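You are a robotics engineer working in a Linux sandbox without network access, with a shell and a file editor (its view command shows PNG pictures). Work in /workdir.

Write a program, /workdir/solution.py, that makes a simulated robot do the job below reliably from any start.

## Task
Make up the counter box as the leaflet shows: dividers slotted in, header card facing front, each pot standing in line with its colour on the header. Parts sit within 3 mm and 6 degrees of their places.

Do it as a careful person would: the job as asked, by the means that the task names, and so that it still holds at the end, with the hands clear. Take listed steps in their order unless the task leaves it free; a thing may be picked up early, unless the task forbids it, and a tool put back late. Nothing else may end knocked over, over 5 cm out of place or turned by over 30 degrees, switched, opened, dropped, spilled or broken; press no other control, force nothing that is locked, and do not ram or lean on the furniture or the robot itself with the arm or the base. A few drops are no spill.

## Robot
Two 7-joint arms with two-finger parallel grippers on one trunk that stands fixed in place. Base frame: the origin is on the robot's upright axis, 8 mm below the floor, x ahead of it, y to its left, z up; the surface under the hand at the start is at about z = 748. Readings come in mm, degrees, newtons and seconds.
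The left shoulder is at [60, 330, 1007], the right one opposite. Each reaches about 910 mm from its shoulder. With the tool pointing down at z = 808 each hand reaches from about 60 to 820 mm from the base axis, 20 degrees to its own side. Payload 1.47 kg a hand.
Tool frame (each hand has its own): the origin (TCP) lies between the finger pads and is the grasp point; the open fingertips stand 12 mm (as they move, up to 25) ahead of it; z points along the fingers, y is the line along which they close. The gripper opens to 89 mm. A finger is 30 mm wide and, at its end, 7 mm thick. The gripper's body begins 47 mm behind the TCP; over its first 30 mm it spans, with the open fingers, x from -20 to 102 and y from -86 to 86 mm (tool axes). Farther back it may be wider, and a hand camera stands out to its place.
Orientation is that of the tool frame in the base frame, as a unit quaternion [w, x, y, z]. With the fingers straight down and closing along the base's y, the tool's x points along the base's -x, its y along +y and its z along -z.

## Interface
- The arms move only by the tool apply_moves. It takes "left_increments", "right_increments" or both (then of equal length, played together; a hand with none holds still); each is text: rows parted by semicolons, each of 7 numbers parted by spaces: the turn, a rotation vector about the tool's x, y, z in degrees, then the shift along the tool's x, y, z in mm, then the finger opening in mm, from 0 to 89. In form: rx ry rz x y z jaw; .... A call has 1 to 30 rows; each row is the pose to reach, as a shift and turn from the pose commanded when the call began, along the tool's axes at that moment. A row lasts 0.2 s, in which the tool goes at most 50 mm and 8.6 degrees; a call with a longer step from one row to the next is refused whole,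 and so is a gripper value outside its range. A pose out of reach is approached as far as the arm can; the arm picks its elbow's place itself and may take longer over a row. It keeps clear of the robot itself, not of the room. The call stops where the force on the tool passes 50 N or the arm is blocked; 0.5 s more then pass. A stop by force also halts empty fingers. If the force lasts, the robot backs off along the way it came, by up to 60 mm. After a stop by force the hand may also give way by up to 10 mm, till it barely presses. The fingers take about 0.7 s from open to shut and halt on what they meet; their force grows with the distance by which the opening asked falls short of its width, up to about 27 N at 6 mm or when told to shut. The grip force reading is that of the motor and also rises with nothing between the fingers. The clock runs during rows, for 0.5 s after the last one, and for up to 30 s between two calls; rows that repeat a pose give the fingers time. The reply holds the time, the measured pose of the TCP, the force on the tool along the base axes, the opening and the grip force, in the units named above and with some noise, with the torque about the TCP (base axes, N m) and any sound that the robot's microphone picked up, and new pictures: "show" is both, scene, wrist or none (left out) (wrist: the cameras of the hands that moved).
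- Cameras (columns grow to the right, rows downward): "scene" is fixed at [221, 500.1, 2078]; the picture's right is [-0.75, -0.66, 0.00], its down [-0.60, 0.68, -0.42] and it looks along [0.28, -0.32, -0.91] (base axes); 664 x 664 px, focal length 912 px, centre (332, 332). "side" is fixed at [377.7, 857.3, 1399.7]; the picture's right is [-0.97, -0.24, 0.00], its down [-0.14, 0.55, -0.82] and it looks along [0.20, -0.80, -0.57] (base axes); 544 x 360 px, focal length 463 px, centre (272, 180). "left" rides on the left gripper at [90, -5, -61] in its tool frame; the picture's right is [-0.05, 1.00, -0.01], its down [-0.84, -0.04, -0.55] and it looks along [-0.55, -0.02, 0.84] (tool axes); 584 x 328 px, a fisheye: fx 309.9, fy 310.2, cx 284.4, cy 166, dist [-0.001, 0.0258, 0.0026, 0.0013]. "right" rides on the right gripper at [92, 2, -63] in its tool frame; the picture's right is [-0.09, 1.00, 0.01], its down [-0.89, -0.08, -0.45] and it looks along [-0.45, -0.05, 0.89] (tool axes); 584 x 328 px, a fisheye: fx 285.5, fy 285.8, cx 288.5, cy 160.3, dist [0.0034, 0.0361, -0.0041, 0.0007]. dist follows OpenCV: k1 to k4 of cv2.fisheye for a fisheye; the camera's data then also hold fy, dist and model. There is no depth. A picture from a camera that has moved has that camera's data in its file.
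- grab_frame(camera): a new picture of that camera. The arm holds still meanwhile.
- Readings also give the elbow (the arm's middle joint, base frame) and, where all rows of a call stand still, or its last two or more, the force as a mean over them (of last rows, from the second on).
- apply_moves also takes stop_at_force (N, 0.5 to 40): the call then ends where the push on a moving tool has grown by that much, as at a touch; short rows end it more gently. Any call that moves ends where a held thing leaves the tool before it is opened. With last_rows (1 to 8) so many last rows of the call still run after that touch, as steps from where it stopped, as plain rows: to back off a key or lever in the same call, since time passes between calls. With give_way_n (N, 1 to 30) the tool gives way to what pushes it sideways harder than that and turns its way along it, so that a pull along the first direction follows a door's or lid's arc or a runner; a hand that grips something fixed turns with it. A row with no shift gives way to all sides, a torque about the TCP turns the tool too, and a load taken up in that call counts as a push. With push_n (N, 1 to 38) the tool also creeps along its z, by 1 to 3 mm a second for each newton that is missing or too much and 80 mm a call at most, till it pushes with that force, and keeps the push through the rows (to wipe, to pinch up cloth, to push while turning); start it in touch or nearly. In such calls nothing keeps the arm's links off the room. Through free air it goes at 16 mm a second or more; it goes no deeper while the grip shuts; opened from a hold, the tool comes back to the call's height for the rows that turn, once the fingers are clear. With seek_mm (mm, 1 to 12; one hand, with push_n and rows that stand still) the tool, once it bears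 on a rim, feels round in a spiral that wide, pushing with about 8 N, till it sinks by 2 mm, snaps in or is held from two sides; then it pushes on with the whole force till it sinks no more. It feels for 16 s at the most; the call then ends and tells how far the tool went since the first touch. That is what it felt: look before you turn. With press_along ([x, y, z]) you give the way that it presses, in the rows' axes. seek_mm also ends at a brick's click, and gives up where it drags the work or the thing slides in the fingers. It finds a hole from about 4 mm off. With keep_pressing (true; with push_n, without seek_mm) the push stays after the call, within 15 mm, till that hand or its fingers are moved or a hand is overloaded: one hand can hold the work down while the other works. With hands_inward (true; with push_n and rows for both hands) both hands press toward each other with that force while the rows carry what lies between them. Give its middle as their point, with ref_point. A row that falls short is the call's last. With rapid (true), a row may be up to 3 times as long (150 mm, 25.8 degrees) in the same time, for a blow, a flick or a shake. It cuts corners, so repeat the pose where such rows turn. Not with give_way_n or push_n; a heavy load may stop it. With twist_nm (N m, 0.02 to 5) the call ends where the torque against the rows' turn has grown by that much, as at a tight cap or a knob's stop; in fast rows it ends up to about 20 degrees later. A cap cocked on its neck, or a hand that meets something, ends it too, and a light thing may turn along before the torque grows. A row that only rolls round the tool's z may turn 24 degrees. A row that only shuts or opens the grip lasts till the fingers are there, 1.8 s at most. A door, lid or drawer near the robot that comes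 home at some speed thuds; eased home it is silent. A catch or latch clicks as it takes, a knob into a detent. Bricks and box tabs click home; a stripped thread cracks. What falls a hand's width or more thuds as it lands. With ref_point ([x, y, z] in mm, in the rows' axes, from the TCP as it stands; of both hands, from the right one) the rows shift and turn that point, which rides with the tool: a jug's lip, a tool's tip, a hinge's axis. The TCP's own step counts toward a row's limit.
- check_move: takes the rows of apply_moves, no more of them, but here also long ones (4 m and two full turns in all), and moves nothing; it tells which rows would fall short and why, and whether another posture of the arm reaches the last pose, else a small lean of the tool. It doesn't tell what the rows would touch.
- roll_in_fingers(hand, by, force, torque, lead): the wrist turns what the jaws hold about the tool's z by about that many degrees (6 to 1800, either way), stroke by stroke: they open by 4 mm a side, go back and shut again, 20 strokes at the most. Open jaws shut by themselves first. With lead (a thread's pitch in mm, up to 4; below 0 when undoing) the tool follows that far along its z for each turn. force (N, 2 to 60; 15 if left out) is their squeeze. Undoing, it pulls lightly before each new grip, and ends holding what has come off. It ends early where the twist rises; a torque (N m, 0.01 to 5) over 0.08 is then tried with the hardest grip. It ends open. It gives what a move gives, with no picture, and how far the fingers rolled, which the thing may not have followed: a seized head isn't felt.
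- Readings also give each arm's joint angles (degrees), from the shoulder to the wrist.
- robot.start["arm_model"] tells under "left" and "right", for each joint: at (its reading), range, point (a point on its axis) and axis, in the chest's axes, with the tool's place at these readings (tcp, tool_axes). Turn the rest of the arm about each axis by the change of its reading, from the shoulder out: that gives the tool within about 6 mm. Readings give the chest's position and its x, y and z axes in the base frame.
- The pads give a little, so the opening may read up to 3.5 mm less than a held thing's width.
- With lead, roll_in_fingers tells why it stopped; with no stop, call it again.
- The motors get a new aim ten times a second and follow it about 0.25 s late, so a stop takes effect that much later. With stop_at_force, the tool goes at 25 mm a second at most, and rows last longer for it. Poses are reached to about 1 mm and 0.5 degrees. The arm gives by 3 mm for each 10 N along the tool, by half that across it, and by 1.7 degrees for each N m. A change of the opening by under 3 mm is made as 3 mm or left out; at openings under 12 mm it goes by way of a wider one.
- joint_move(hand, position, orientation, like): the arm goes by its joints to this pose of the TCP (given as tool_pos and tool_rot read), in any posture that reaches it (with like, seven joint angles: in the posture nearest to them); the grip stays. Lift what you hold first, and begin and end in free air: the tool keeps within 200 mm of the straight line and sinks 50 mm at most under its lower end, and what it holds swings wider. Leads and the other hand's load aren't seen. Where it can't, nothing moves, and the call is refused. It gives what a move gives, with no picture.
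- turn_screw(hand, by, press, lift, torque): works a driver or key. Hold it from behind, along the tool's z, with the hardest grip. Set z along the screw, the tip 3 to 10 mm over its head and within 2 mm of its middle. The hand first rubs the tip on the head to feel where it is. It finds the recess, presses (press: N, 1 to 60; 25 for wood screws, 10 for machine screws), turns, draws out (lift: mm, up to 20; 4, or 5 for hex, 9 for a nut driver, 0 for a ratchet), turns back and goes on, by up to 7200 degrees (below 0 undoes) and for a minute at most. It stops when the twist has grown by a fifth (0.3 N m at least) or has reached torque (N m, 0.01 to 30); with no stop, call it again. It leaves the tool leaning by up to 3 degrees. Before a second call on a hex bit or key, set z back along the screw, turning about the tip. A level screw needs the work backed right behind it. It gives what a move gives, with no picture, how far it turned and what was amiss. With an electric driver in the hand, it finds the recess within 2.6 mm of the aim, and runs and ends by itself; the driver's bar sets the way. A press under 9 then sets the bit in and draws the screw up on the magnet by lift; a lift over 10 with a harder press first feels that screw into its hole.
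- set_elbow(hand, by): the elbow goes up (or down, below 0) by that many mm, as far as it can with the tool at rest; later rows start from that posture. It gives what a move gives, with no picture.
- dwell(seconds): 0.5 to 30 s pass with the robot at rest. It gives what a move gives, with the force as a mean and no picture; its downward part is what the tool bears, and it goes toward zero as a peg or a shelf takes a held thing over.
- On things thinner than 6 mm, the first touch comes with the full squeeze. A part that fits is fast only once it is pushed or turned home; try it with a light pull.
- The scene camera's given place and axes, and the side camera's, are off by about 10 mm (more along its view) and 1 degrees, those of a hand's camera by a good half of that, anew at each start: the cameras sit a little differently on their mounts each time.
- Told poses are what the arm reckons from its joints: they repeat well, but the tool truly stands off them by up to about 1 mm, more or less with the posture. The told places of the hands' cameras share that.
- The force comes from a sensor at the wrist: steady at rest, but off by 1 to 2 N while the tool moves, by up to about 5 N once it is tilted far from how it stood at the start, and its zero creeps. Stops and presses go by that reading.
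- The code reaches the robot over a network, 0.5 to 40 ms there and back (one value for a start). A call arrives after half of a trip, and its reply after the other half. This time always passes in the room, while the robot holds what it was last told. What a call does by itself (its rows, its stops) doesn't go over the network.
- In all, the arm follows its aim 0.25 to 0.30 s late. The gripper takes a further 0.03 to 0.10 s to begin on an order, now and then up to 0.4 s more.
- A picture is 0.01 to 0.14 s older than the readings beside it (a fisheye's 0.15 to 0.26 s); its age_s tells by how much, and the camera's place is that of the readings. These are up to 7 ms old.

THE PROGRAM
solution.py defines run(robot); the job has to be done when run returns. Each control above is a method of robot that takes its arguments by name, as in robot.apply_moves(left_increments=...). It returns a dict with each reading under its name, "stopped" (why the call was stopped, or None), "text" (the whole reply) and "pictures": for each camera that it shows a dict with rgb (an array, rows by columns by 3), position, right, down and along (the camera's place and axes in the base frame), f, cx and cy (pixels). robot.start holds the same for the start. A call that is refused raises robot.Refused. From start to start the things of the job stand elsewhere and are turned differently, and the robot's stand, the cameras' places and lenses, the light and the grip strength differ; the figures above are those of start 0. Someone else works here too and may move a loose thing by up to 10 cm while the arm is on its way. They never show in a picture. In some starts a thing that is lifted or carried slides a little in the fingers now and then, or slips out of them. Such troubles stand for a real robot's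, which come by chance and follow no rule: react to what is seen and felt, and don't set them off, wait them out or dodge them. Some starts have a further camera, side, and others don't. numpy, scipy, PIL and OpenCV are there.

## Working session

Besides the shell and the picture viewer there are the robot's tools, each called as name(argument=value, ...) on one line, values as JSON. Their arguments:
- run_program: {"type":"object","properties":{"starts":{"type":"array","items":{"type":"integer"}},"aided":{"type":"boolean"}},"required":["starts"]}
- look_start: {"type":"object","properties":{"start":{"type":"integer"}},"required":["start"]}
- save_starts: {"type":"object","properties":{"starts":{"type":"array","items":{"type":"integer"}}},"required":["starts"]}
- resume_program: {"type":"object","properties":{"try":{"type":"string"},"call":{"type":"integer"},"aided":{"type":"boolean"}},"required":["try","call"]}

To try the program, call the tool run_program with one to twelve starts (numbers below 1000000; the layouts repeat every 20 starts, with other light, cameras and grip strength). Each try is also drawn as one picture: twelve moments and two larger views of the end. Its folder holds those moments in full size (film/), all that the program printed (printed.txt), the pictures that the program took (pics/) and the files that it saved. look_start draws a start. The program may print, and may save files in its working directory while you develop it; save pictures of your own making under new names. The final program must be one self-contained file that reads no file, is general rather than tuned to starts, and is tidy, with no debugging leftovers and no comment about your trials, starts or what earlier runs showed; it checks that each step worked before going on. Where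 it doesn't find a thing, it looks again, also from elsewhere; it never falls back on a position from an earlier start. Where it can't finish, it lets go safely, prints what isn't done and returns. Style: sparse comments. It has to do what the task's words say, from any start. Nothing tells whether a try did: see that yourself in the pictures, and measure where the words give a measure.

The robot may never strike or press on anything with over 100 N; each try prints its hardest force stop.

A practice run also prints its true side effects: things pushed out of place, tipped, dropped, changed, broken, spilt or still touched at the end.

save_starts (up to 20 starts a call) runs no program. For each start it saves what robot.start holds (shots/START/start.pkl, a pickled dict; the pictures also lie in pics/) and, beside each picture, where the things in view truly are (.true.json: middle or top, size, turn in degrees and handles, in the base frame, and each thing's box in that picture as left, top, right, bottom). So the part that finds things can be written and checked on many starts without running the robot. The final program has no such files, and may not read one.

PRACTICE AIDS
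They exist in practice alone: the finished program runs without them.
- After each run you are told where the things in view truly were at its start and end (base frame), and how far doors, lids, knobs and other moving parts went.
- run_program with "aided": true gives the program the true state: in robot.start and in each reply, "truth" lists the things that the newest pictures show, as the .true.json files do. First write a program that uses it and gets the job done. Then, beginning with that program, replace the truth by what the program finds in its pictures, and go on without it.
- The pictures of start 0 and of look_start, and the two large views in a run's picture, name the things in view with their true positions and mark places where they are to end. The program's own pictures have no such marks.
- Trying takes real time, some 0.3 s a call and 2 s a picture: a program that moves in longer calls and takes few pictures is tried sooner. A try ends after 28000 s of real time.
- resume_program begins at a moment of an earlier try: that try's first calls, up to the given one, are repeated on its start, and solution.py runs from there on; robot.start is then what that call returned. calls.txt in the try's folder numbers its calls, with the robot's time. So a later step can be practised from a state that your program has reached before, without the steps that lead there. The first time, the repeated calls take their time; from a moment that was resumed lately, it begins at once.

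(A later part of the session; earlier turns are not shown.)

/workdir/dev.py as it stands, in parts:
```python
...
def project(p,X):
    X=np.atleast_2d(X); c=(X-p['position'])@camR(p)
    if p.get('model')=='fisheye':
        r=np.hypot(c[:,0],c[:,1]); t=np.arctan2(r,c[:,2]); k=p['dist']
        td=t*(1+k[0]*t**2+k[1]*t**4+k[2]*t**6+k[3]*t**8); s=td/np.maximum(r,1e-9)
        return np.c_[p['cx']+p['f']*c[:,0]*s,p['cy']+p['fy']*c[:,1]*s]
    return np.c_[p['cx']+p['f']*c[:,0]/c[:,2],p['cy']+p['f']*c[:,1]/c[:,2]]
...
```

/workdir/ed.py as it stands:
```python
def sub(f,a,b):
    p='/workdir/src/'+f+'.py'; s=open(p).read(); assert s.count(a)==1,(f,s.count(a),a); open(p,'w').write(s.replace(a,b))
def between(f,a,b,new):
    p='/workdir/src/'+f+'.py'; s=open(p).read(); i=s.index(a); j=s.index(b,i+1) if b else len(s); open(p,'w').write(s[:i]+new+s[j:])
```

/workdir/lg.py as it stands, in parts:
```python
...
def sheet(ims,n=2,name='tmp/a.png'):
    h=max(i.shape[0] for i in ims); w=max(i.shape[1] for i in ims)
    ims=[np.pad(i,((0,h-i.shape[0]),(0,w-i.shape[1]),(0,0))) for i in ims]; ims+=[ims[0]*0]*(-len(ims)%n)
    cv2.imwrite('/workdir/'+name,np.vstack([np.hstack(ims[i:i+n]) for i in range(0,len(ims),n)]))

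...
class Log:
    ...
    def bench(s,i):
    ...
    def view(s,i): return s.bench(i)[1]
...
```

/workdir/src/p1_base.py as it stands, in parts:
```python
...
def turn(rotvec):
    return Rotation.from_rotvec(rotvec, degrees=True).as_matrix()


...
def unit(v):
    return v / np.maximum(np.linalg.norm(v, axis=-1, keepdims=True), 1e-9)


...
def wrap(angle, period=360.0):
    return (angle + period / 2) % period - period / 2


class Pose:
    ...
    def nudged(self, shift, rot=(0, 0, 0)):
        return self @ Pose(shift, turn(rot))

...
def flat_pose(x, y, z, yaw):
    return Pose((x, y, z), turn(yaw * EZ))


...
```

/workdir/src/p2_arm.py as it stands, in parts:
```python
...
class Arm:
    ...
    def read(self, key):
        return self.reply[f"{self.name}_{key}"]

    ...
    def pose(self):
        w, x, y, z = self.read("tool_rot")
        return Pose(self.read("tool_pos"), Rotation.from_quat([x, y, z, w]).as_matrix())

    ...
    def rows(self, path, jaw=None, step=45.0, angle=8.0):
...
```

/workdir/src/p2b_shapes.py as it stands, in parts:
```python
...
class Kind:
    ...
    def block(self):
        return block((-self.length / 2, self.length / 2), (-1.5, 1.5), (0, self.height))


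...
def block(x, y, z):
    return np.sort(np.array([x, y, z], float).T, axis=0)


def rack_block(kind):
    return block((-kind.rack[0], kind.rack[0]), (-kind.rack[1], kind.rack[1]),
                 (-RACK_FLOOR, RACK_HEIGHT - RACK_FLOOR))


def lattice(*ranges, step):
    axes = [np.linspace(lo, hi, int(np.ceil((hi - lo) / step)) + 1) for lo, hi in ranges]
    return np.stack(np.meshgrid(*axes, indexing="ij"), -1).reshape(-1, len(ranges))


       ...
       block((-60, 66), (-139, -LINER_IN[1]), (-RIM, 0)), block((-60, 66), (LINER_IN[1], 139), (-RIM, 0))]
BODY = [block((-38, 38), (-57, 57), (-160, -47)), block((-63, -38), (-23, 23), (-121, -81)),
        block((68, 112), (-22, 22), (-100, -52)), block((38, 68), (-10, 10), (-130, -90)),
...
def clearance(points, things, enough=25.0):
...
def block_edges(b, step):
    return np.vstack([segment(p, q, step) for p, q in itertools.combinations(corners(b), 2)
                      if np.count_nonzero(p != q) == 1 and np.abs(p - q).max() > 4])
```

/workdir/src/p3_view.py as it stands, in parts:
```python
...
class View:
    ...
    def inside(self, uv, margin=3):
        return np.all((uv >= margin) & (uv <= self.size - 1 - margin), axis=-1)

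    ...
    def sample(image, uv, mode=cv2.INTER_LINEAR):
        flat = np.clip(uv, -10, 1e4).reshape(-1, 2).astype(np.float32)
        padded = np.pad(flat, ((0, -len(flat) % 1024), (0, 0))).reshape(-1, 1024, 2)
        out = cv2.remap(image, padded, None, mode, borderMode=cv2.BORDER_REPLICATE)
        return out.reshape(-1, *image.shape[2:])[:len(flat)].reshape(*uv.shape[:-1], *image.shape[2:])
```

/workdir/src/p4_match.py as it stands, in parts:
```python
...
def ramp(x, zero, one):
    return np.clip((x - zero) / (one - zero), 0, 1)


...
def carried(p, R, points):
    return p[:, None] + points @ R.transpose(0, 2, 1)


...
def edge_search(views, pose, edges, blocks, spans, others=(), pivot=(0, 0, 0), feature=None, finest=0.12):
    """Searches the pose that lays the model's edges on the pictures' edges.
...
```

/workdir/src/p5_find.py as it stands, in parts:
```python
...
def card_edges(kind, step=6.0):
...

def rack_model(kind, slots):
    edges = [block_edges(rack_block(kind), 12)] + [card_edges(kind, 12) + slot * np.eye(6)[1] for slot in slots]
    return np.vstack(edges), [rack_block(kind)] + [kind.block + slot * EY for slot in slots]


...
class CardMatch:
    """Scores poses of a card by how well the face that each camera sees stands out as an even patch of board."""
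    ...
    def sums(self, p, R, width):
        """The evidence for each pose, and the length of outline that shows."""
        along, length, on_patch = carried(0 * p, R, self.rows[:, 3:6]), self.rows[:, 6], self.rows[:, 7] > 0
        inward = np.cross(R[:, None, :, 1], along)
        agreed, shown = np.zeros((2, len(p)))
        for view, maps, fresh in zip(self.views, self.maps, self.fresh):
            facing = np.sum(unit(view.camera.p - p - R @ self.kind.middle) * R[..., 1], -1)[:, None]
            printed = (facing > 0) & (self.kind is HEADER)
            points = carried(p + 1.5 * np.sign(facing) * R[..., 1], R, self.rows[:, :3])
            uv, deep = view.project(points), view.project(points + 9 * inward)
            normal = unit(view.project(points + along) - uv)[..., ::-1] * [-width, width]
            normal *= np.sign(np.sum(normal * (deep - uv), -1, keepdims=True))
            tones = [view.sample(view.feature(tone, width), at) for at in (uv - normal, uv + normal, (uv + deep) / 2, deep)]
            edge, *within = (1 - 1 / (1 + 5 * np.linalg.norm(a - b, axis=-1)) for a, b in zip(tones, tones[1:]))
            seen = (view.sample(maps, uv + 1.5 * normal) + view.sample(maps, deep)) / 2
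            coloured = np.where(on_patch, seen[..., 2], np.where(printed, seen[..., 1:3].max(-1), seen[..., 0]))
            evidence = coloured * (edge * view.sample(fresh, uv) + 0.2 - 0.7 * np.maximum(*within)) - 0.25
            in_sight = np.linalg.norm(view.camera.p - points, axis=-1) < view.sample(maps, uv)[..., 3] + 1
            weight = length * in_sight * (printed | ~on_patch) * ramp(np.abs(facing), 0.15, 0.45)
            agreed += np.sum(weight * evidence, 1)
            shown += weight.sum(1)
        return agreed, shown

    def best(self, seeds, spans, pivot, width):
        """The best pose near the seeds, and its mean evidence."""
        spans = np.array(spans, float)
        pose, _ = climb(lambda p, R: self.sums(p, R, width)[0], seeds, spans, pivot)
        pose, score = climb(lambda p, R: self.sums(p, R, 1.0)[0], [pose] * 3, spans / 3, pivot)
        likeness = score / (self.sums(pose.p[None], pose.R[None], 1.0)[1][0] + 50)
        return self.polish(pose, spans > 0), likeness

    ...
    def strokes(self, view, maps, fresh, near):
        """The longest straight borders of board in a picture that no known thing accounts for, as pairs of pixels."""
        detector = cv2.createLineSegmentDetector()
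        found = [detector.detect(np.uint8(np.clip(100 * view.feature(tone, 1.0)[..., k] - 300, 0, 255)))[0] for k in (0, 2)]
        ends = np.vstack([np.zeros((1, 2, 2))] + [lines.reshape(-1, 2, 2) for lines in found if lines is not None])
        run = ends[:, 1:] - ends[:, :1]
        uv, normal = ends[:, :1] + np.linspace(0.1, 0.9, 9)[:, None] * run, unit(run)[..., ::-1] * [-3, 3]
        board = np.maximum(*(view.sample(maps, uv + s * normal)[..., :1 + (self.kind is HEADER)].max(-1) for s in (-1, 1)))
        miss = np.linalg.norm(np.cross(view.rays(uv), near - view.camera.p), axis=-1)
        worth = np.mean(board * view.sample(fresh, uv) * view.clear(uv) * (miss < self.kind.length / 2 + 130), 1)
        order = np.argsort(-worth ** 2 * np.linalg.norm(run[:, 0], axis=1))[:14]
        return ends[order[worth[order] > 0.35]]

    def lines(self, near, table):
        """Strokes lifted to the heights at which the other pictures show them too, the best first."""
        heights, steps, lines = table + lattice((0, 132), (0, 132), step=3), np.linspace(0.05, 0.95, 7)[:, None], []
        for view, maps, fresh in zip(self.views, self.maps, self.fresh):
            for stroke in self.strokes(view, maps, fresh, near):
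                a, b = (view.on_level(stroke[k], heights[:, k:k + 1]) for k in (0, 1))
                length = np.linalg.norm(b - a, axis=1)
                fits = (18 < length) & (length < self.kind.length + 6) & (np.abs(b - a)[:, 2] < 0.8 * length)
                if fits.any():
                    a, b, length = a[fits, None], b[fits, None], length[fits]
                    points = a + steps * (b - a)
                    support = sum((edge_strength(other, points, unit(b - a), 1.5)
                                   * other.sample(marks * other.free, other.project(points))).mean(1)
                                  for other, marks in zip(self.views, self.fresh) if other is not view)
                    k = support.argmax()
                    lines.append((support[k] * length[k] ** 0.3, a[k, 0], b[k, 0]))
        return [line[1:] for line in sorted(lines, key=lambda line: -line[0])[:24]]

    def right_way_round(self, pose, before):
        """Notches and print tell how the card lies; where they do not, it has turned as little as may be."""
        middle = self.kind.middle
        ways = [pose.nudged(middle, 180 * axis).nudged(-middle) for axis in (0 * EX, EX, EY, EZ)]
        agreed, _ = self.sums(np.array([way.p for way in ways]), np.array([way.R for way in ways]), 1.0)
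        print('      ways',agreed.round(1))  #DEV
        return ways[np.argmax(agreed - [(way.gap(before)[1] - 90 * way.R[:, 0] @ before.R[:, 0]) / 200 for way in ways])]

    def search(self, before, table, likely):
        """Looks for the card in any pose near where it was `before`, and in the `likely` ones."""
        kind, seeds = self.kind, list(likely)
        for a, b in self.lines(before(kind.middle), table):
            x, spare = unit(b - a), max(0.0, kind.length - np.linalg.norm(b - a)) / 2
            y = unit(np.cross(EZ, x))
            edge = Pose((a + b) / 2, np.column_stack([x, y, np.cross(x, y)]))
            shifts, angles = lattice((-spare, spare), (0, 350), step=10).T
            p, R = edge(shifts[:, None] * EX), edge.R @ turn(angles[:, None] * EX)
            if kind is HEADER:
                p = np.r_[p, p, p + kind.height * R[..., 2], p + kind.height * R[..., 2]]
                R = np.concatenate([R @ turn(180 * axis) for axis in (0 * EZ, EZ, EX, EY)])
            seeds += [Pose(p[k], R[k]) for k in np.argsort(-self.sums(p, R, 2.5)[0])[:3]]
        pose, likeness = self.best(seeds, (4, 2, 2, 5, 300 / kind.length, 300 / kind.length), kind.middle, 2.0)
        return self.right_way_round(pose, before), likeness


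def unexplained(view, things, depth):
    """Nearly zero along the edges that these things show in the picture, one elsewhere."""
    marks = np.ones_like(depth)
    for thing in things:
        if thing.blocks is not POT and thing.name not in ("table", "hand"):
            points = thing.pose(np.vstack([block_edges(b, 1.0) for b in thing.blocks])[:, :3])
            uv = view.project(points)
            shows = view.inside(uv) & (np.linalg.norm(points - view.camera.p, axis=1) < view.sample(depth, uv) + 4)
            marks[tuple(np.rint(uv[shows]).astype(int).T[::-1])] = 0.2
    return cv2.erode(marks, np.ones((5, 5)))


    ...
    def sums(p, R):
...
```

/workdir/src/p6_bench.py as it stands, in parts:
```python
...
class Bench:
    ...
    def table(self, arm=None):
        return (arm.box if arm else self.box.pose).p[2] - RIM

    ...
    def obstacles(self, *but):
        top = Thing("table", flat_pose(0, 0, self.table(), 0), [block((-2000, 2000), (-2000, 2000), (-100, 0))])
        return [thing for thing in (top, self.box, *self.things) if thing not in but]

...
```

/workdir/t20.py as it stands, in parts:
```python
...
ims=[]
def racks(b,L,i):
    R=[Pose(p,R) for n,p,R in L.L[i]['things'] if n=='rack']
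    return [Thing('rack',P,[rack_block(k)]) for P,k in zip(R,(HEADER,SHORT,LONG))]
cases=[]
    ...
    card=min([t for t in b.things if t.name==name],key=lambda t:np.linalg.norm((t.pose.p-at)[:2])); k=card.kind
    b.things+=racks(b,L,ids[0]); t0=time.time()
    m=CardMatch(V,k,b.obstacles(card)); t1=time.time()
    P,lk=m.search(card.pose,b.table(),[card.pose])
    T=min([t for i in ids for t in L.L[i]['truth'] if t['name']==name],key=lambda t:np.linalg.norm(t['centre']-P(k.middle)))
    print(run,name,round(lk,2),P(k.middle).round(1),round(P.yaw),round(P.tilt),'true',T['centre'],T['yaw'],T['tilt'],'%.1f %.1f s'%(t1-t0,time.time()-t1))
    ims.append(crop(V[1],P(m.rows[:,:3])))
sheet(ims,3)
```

View /workdir/tmp/a.png

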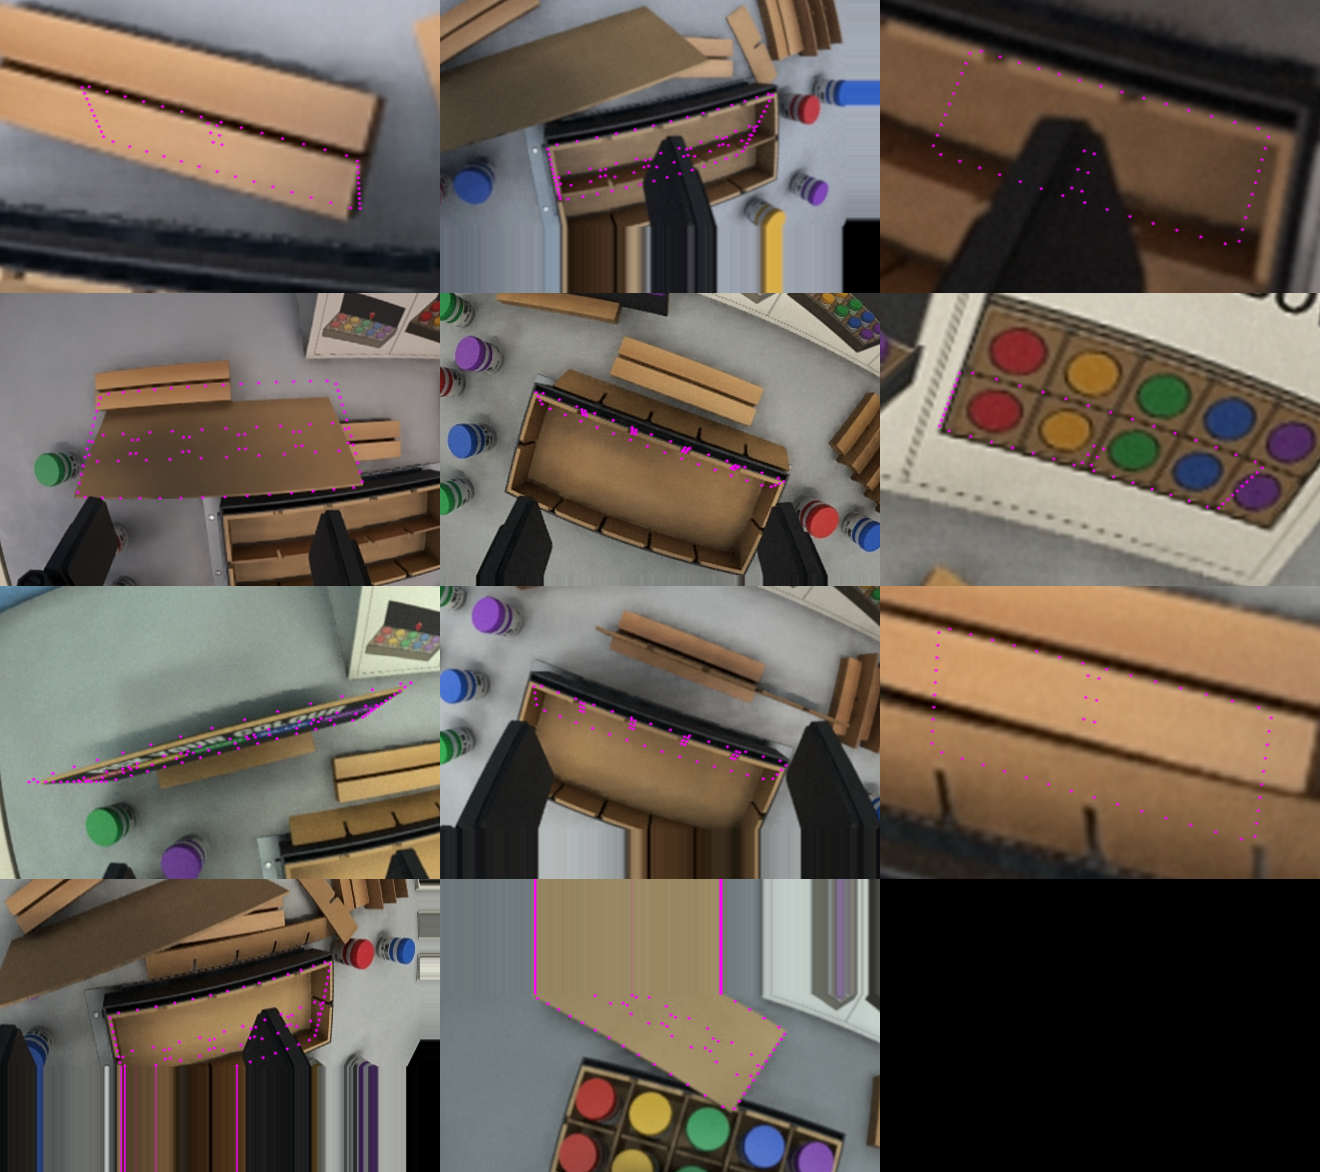

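```bash
cd /workdir && python - <<'E'
from ed import *
sub('p2b_shapes','''

def lattice(''','''

def rack_bars(kind):
    """The rack as the bars between its slots."""
    cuts = [-kind.rack[1], *(slot + side for slot in kind.slots for side in (-2, 2)), kind.rack[1]]
    return [block(rack_block(kind)[:, 0], y, rack_block(kind)[:, 2]) for y in zip(cuts[::2], cuts[1::2])]


def lattice(''')
sub('p2b_shapes','''BODY = [''','''LINER_BLOCK = block((-LINER_OUT[0], LINER_OUT[0]), (-LINER_OUT[1], LINER_OUT[1]), (-1, 0))
BODY = [''')
sub('p5_find','''            points = thing.pose(np.vstack([block_edges(b, 1.0) for b in thing.blocks])[:, :3])
''','''            blocks = thing.blocks + [LINER_BLOCK] * (thing.blocks is BOX)
            points = thing.pose(np.vstack([block_edges(b, 1.0) for b in blocks])[:, :3])
''')
sub('p5_find','''            shown += weight.sum(1)
        return agreed, shown
''','''            shown += weight.sum(1)
        outline, sunk = carried(p, R, self.rows[~on_patch, :3]), 0.0
        for thing in self.others:
            if thing.name in ("table", "box", "rack"):
                local = thing.pose.inv()(outline)
                sunk += sum(ramp(np.minimum(local - b[0], b[1] - local).min(-1), 0.5, 3) for b in thing.blocks)
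        return agreed - 0.5 * len(self.views) * np.sum(sunk * length[~on_patch], -1), shown
''')
s=open('t20.py').read().replace('[rack_block(k)]','rack_bars(k)')
s=s.replace("    T=min([t for i in ids for t in L.L[i]['truth'] if t['name']==name],key=lambda t:np.linalg.norm(t['centre']-P(k.middle)))\n","""    T=[t for i in ids for t in L.L[i]['truth'] if t['name']==name and clearance(np.array([t['centre']]),[u for u in b.things if u is not card and u.kind is k])>3][0]
    G=[Pose(T['centre'],turn((T['yaw']+f)*EZ)@turn(s*T['tilt']*EX)).nudged(-k.middle) for s in(1,-1) for f in(0,180)]
    G,lg_=m.best(G,(2,2,2,2,2,2),k.middle,1.5); print('   at truth',round(lg_,2),*m.sums(np.array([G.p,P.p]),np.array([G.R,P.R]),1.0),G(k.middle)-T['centre'],'lines',''.join('X' if np.abs(np.abs(G.inv()(np.array(l))[:,2]-k.height/2)-k.height/2).max()<5 and np.abs(G.inv()(np.array(l))[:,1]).max()<5 else '.' for l in m.lines(card.pose(k.middle),b.table())))
""")
open('t20.py','w').write(s)
E
python t20.py | grep -v ways
```

```text
   at truth 0.2 [359.94 361.07] [1918.6 1918.6] [0.32 0.75 1.9 ] lines ..........XXXXXX....X..X
015_start12 short divider 0.2 [ 708.3 -151.3  751. ] 24 87 true [708.0, -152.0, 749.0] -156.0 89 0.5 4.1 s
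   at truth 0.33 [671.44 671.42] [2594.03 2592.9 ] [-0.33  1.02 -0.04] lines XXXXXXXXX.X.X.XX.XX...X.
015_start12 header card 0.33 [714.8 122.8 800. ] 101 31 true [715.0, 122.0, 800.0] -79.0 31 0.5 11.4 s
   at truth 0.2 [190.58  28.3 ] [ 954.28 1770.09] [ 1.12 -0.48 -0.48] lines ........................
015_start15 short divider 0.04 [ 853.8 -334.5  814.5] -95 29 true [739.0, -211.0, 783.0] 177.0 0 0.4 3.6 s
   at truth 0.26 [725.14 322.54] [3583.18 4328.27] [ 0.66 -0.64  0.65] lines ........................
015_start15 header card 0.1 [771.2 104.6 799. ] 84 58 true [762.0, 107.0, 790.0] -95.0 44 0.4 13.3 s
   at truth 0.21 [338.03 332.85] [2842.55 2843.39] [-0.26  0.   -0.13] lines ........X...............
015_start17 long divider 0.22 [718.7 -13.9 755.1] 87 37 true [719.0, -14.0, 755.0] 87.0 37 0.5 5.9 s
   at truth 0.2 [369.56 385.96] [1945.46 1945.46] [-0.14 -0.35  0.95] lines ....................XX..
015_start17 short divider 0.17 [ 757.2 -187.4  741.3] 162 87 true [757.0, -187.0, 741.0] 162.0 90 0.4 3.7 s
   at truth 0.18 [16.08 31.38] [4470.74 4471.54] [-0.51  0.8  -0.67] lines X..XX...X..X.XX..XX.XX..
015_start17 header card 0.18 [822.6 163.9 807.3] 92 3 true [823.0, 163.0, 808.0] -88.0 3 0.4 15.1 s
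   at truth 0.27 [364.49  64.98] [1601.45 2564.82] [0.03 0.68 1.45] lines ......XXX...X.X..X..X.X.
015_start18 long divider 0.1 [600.   -3.3 763.7] 85 131 true [745.0, -90.0, 784.0] 83.0 0 0.5 6.1 s
   at truth 0.28 [555.09 535.88] [1958.14 1966.  ] [-0.15  0.69  0.11] lines ........X.....X.XX.XXX.X
015_start18 short divider 0.23 [ 734.9 -201.4  764.3] -159 81 true [735.0, -202.0, 764.0] -159.0 82 0.4 3.8 s
   at truth 0.26 [207.71 297.16] [1970.01 1978.46] [ 0.33  0.37 -0.34] lines ..X........XX...X.X..X..
015_start18 header card 0.26 [783.3  59.2 803. ] 97 22 true [783.0, 59.0, 803.0] -83.0 22 0.4 14.8 s
   at truth 0.3 [1123.97 1133.67] [4153.12 4155.47] [-0.06  0.54 -0.73] lines X..XXX.XXX..XX....XXXX..
015_start2 header card 0.3 [791.   99.6 776.2] 72 75 true [791.0, 99.0, 777.0] -108.0 75 0.5 14.8 s
```

```bash
cd /workdir && cat > t21.py <<'E'
exec(open('t20.py').read().split('for run,name,ids,at in cases')[0])
for run,name,ids,at in [cases[int(a)] for a in sys.argv[1:]]:
    L=Log(run); b=L.bench(ids[0])[0]; V=[L.view(i) for i in ids]
    card=min([t for t in b.things if t.name==name],key=lambda t:np.linalg.norm((t.pose.p-at)[:2])); k=card.kind
    b.things+=racks(b,L,ids[0]); m=CardMatch(V,k,b.obstacles(card))
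    for j in (0,1,5):
        v=V[j]; im=(v.rgb[...,::-1]*(.6+.4*m.fresh[j][...,None])).astype(np.uint8).copy()
        for a,c in m.strokes(v,m.maps[j],m.fresh[j],card.pose(k.middle)): cv2.line(im,tuple(a.astype(int)),tuple(c.astype(int)),(0,255,0),1)
        ims.append(im)
sheet(ims,3)
E
python t21.py 2 3 5
```

```text
(no output)
```

View /workdir/tmp/a.png

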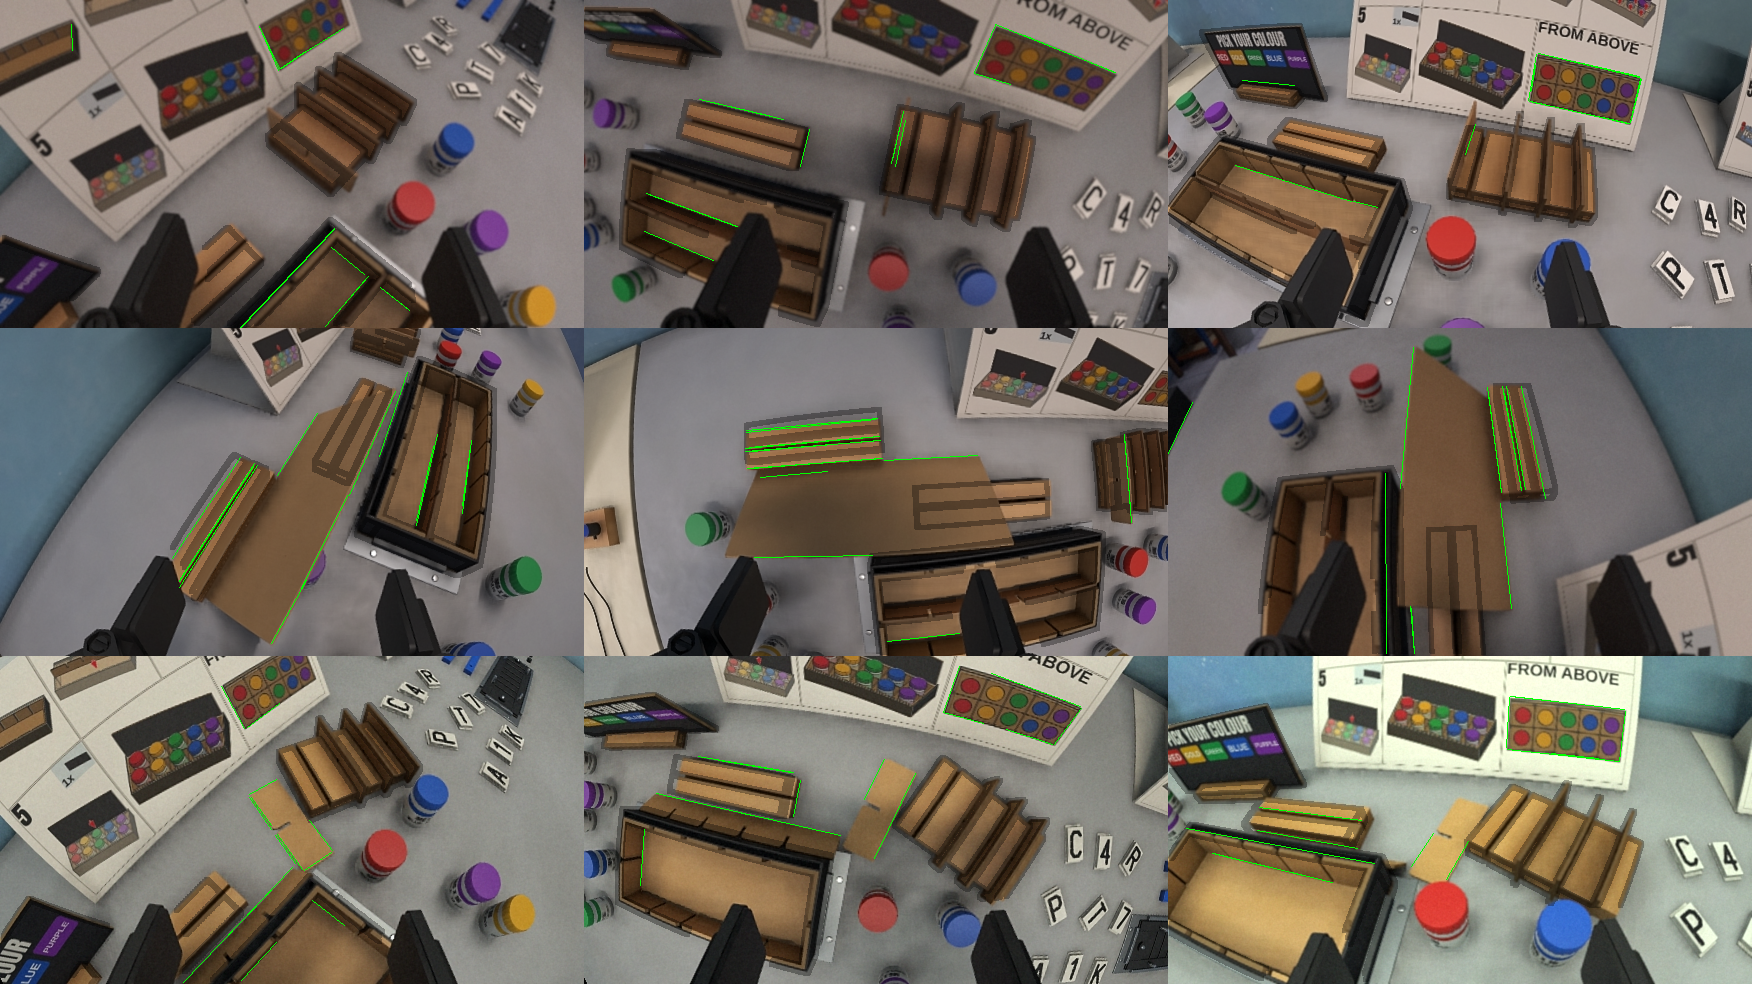

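```bash
cd /workdir && python - <<'E'
from ed import *
sub('p2b_shapes','''LINER_BLOCK = block((-LINER_OUT[0], LINER_OUT[0]), (-LINER_OUT[1], LINER_OUT[1]), (-1, 0))
''','''LINER_SEAMS = [block((-x, x), (-y, y), (z - 1, z)) for (x, y), z in ((LINER_OUT, 0), (LINER_IN, -DEPTH))]
''')
sub('p5_find','[LINER_BLOCK] *','LINER_SEAMS *')
sub('p5_find','.min(-1), 0.5, 3)','.min(-1), 1.5, 4)')
sub('p5_find','''axis=1))[:14]
        return ends[order[worth[order] > 0.35]]''','''axis=1))[:20]
        return ends[order[worth[order] > 0.15]]''')
sub('p5_find','''        return [line[1:] for line in sorted(lines, key=lambda line: -line[0])[:24]]
''','''        kept = []
        for _, a, b in sorted(lines, key=lambda line: -line[0]):
            if all(np.linalg.norm(np.cross([a - c, b - c], unit(d - c)), axis=1).max() > 4 for c, d in kept):
                kept.append((a, b))
        return kept[:36]
''')
between('p5_find','    def search(self','def unexplained','''    def hinged(self, edge, shifts, count):
        """The best poses that have a long edge on the x axis of `edge`, shifted by one of `shifts`."""
        turns = edge.R @ turn(np.arange(0, 360, 10)[:, None] * EX)
        p, R = np.repeat(edge(shifts), len(turns), axis=0), np.tile(turns, (len(shifts), 1, 1))
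        if self.kind is HEADER:
            p = np.r_[p, p, p + HEADER.height * R[..., 2], p + HEADER.height * R[..., 2]]
            R = np.concatenate([R @ turn(180 * axis) for axis in (0 * EZ, EZ, EX, EY)])
        return [Pose(p[k], R[k]) for k in np.argsort(-self.sums(p, R, 2.5)[0])[:count]]

    def search(self, before, table):
        """Looks for a card that has fallen from the pose `before`; None if it does not show."""
        kind, fits = self.kind, []
        below = [flat_pose(*before.p[:2], table + z, before.yaw) for z in (1, RACK_FLOOR, RACK_HEIGHT, RIM)]
        seeds = [pose for edge in below for pose in self.hinged(edge, np.arange(-24, 25, 4)[:, None] * EY, 4)]
        lines = self.lines(before(kind.middle), table)
        for first in range(0, len(lines) + 1, 9):
            for a, b in lines[first:first + 9]:
                x, y = unit(b - a), unit(np.cross(EZ, b - a))
                spare = max(0.0, kind.length - np.linalg.norm(b - a)) / 2
                seeds += self.hinged(Pose((a + b) / 2, np.column_stack([x, y, np.cross(x, y)])),
                                     lattice((-spare, spare), step=6 + kind.length / 25) * EX, 3)
            if seeds:
                fits.append(self.best(seeds, (5, 2, 2, 5, 300 / kind.length, 300 / kind.length), kind.middle, 2.0))
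                print('      card',kind.name,fits[-1][0](kind.middle).round(),round(fits[-1][0].tilt),round(fits[-1][1],2))  #DEV
            seeds = []
            if fits[-1][1] > 0.19:
                break
        pose, likeness = max(fits, key=lambda fit: fit[1])
        return self.right_way_round(pose, before) if likeness > 0.09 else None


''')
sub('p5_find','1.0)[1][0] + 50)','1.0)[1][0] + 0.3 * self.kind.length * len(self.views))')
sub('p5_find','''def rack_model(kind, slots):
    edges = [block_edges(rack_block(kind), 12)] + [card_edges(kind, 12) + slot * np.eye(6)[1] for slot in slots]
''','''def rack_model(kind, slots):
    edges = [block_edges(b, 12) for b in ([rack_block(kind)] if slots else rack_bars(kind))]
    edges += [card_edges(kind, 12) + slot * np.eye(6)[1] for slot in slots]
''')
s=open('t20.py').read()
s=s.replace("t0=time.time()\n","""t0=time.time()
    for r,kk in zip(b.things[-3:],(HEADER,SHORT,LONG)):
        sl=[s for s in kk.slots for t in b.things if t.kind is kk and t is not card and np.linalg.norm(t.pose.p-r.pose(s*EY))<3]
        p,sh=edge_search(V[::2],r.pose,*rack_model(kk,sl),(12,12,0,0,0,6),[b.box,card]); print('   rack',round(sh,2),(r.pose.inv()@p).p[:2].round(1),end='')
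        if sh>.25: r.pose=p
    print()
""",1).replace("P,lk=m.search(card.pose,b.table(),[card.pose])","P,lk=m.search(card.pose,b.table()) or card.pose,0")
open('t20.py','w').write(s)
E
python t20.py | cut -c1-150
```

```text
   rack 0.64 [0.6 0.6]   rack 0.58 [0.3 0. ]   rack 0.65 [0.3 0.3]
      card short divider [ 708. -151.  751.] 93 0.15
      card short divider [ 708. -151.  751.] 87 0.19
      ways [361.9 271.5 271.5 361.9]
   at truth 0.19 [367.07 361.87] [1918.6 1918.6] [0.26 0.65 1.88] lines ......X....XX.X.X........X...X......
015_start12 short divider 0 [ 708.3 -151.3  751. ] 24 87 true [708.0, -152.0, 749.0] -156.0 89 1.5 5.4 s
   rack 0.63 [-0.3  0. ]   rack 0.65 [0.6 1. ]   rack 0.3 [-15.    0.2]
      card header card [715. 123. 800.] 149 0.31
      ways [  732.8 -1299.5   732.8 -1303.4]
   at truth 0.31 [687.49 732.77] [2586.5 2579.9] [-0.28  1.11 -0.15] lines X.XX................................
015_start12 header card 0 [714.6 123.1 800. ] 101 31 true [715.0, 122.0, 800.0] -79.0 31 1.1 8.6 s
   rack 0.58 [-0.2 -0.4]   rack 0.47 [-1.  -0.2]   rack 0.57 [-5.  -0.8]
      card short divider [ 840. -333.  793.] 16 0.06
      card short divider [ 854. -334.  814.] 151 0.04
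      card short divider [ 740. -212.  783.] 1 0.17
      card short divider [ 742. -220.  799.] 159 -0.01
      ways [182.7 162.7 162.8 182.6]
   at truth 0.17 [176.05 182.67] [953.4  954.07] [ 1.03 -0.55 -0.61] lines .............X.....X..X.............
015_start15 short divider 0 [ 740.1 -211.5  782.6] 177 1 true [739.0, -211.0, 783.0] 177.0 0 1.6 7.2 s
   rack 0.59 [ 0.3 10.7]   rack 0.42 [ 0.2 -1.1]   rack 0.2 [-11.2   0.5]
      card header card [762. 106. 789.] 45 0.16
      card header card [762. 107. 792.] 136 0.05
      card header card [763. 107. 790.] 137 0.19
      card header card [334. 234. 856.] 31 0.13
      ways [  462.1 -1762.2   462.1 -1762.2]
   at truth 0.18 [350.21 462.1 ] [3540.99 3479.55] [ 0.45 -0.56  0.71] lines .X.X...X............................
015_start15 header card 0 [762.9 106.5 789.7] 85 43 true [762.0, 107.0, 790.0] -95.0 44 1.0 20.8 s
   rack 0.59 [ 0.4 -0.6]   rack 0.59 [-0.2 -1.4]   rack 0.61 [-10.9  -1.4]
      card long divider [718. -14. 755.] 36 0.19
      ways [432.3 314.4 314.4 432.4]
   at truth 0.19 [412.81 432.33] [2797.17 2763.4 ] [-0.42  0.05 -0.16] lines ...................X................
015_start17 long divider 0 [718.4 -13.9 755. ] 87 36 true [719.0, -14.0, 755.0] 87.0 37 1.8 4.8 s
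   rack 0.57 [ 0.2 -0.9]   rack 0.56 [-0.6 -0.2]   rack 0.61 [-11.   -0.8]
      card short divider [ 757. -187.  742.] 88 0.19
      card short divider [ 757. -187.  742.] 88 0.19
      card short divider [ 757. -187.  742.] 92 0.17
      card short divider [714. -94. 764.] 35 0.12
      ways [360.4 301.  301.  360.5]
   at truth 0.19 [361.24 360.47] [1945.46 1945.46] [-0.17 -0.3   0.9 ] lines ...........X.X.XXXX.X...............
015_start17 short divider 0 [ 756.9 -187.3  742. ] 162 88 true [757.0, -187.0, 741.0] 162.0 90 1.4 6.7 s
   rack 0.52 [0.6 5. ]   rack 0.65 [-0.6  1.8]   rack 0.64 [-11.7  -0.9]
      card header card [823. 164. 807.] 3 0.17
      card header card [823. 164. 808.] 3 0.17
      card header card [670. -10. 752.] 79 0.1
      card header card [ 667. -203.  739.] 87 0.15
      ways [ 548.2 -409.1  188.9 -409.1]
   at truth 0.17 [536.29 548.18] [4470.39 4469.89] [-0.53  0.8  -0.43] lines XX...X.......X......................
015_start17 header card 0 [822.5 163.8 807.6] 92 3 true [823.0, 163.0, 808.0] -88.0 3 0.9 22.2 s
   rack 0.64 [-0.7  0.6]   rack 0.57 [-1.  -1.4]   rack 0.49 [-6.8 -0. ]
      card long divider [745. -90. 785.] 0 0.22
      ways [374.3 319.8 319.8 374.2]
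   at truth 0.22 [386.08 374.27] [1591.96 1602.87] [0.17 0.65 1.19] lines ..X...X..........X.X...X..X.........
015_start18 long divider 0 [745.  -89.8 785.2] 83 0 true [745.0, -90.0, 784.0] 83.0 0 1.9 5.6 s
   rack 0.68 [-0.7  2.2]   rack 0.53 [-1.  -0.3]   rack 0.64 [-6.1  0.5]
      card short divider [ 735. -201.  764.] 99 0.23
      ways [440.  534.8 534.7 440.1]
   at truth 0.27 [554.59 534.78] [1958.14 1966.  ] [-0.18  0.65  0.13] lines ......X........X..X..X..............
015_start18 short divider 0 [ 734.9 -201.4  764.3] -159 81 true [735.0, -202.0, 764.0] -159.0 82 1.7 4.1 s
   rack 0.63 [-1.3  0.8]   rack 0.59 [-1.6 -0.5]   rack 0.45 [-6.6 -0.8]
      card header card [783.  59. 803.] 158 0.23
      ways [ 426.3 -902.5  428.  -908.9]
   at truth 0.23 [339.97 427.99] [1994.66 1933.68] [ 0.6   0.49 -0.35] lines ..X........X..................X.....
015_start18 header card 0 [783.3  59.4 802.7] 97 22 true [783.0, 59.0, 803.0] -83.0 22 1.2 9.1 s
   rack 0.62 [-4.3 10.3]   rack 0.61 [ 1.4 -1. ]   rack 0.08 [-12.3  17. ]
      card header card [791. 100. 776.] 105 0.25
      ways [  971.1 -2122.5   971.1 -2118.6]
   at truth 0.25 [947.84 971.11] [3961.58 3966.64] [-0.08  0.63 -0.73] lines .XX..XX.............................
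015_start2 header card 0 [791.   99.6 776.2] 72 75 true [791.0, 99.0, 777.0] -108.0 75 1.1 9.5 s
```

```bash
cd /workdir && python - <<'E'
from lg import *
for d in sorted(glob.glob('runs/01[45]*/log.pkl')):
    L=Log(d.split('/')[1]); i=[i for i in range(len(L)) if L.L[i]['tag']=='take'][0]; q=L.L[i]; B=Pose(*q['box'])
    T={t['name']:t for j in range(i+1) for t in L.L[j]['truth']}
    lf=[t for n,t in T.items() if 'leaf' in n or 'instruc' in n]
    P=[Pose(p,R) for n,p,R in q['things'] if n=='long divider'][0]; R2=[Pose(p,R) for n,p,R in L.L[i+1]['things'] if n=='rack']
    print(d[5:-8],'sight dx %.1f hover dx %.1f'%(P.inv()(T['long divider']['centre'])[0],R2[2].inv()(T['long divider']['centre'])[0]),[B.inv()(r.p)[:2].round().tolist() for r in R2],[(B.inv()(t['centre']).round().tolist(),t['size'],round(wrap(t['yaw']-B.yaw,180))) for t in lf])
print(T.keys())
E
```

```text
014_start10 sight dx -0.8 hover dx 0.7 [[187.0, 240.0], [131.0, -240.0], [126.0, 10.0]] []
014_start11 sight dx 0.8 hover dx 0.6 [[233.0, 187.0], [128.0, -246.0], [138.0, 37.0]] []
014_start13 sight dx 1.1 hover dx 1.0 [[238.0, 193.0], [139.0, -298.0], [133.0, -5.0]] []
014_start14 sight dx -1.8 hover dx -1.7 [[210.0, 196.0], [141.0, -274.0], [159.0, -18.0]] []
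014_start5 sight dx -0.1 hover dx 0.2 [[169.0, 194.0], [148.0, -244.0], [133.0, 4.0]] []
014_start6 sight dx 0.4 hover dx 2.2 [[232.0, 202.0], [132.0, -273.0], [133.0, -0.0]] []
014_start7 sight dx -0.6 hover dx 0.3 [[239.0, 210.0], [130.0, -265.0], [140.0, -34.0]] []
014_start8 sight dx -0.2 hover dx 0.1 [[183.0, 247.0], [144.0, -270.0], [151.0, -41.0]] []
015_start1 sight dx -1.4 hover dx -0.2 [[189.0, 207.0], [127.0, -236.0], [122.0, 15.0]] []
015_start12 sight dx -1.3 hover dx -0.5 [[188.0, 203.0], [141.0, -244.0], [118.0, -13.0]] []
015_start15 sight dx 0.2 hover dx -5.1 [[210.0, 196.0], [135.0, -249.0], [116.0, 4.0]] []
015_start16 sight dx -0.5 hover dx -4.5 [[177.0, 234.0], [135.0, -282.0], [135.0, 10.0]] []
015_start17 sight dx -1.4 hover dx -11.4 [[172.0, 171.0], [123.0, -288.0], [120.0, 3.0]] []
015_start18 sight dx 0.4 hover dx -6.9 [[201.0, 150.0], [153.0, -263.0], [132.0, -0.0]] []
015_start2 sight dx -1.1 hover dx -0.1 [[269.0, 140.0], [124.0, -270.0], [161.0, 65.0]] []
015_start4 sight dx -1.4 hover dx 0.8 [[237.0, 153.0], [131.0, -284.0], [124.0, -42.0]] []
015_start9 sight dx 1.0 hover dx 10.9 [[173.0, 206.0], [137.0, -253.0], [130.0, 16.0]] []
dict_keys(['long divider', 'short divider', 'header card', 'red bolt pot', 'gold bolt pot', 'green bolt pot', 'blue bolt pot', 'purple bolt pot'])
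```

```bash
cd /workdir && cat > t22.py <<'E'
from lg import *
ims=[]
for d in sorted(glob.glob('runs/01[45]*/log.pkl'))[:16]:
    L=Log(d.split('/')[1]); b,v=L.bench(13); B=v.arm.box
    xs,ys=np.arange(380,-20,-2.),np.arange(350,-450,-2.); g=np.stack(np.meshgrid(xs,ys,indexing='ij'),-1)
    P=B(np.dstack([g,np.full(g.shape[:2],-RIM)])); uv=v.project(P); im=(v.sample(v.rgb,uv)*v.inside(uv)[...,None])[...,::-1].astype(np.uint8).copy()
    for x in (200,250,300): im[(380-x)//2,::4]=(0,0,255)
    ims.append(im)
sheet(ims,4)
E
python t22.py
```

```text
(no output)
```

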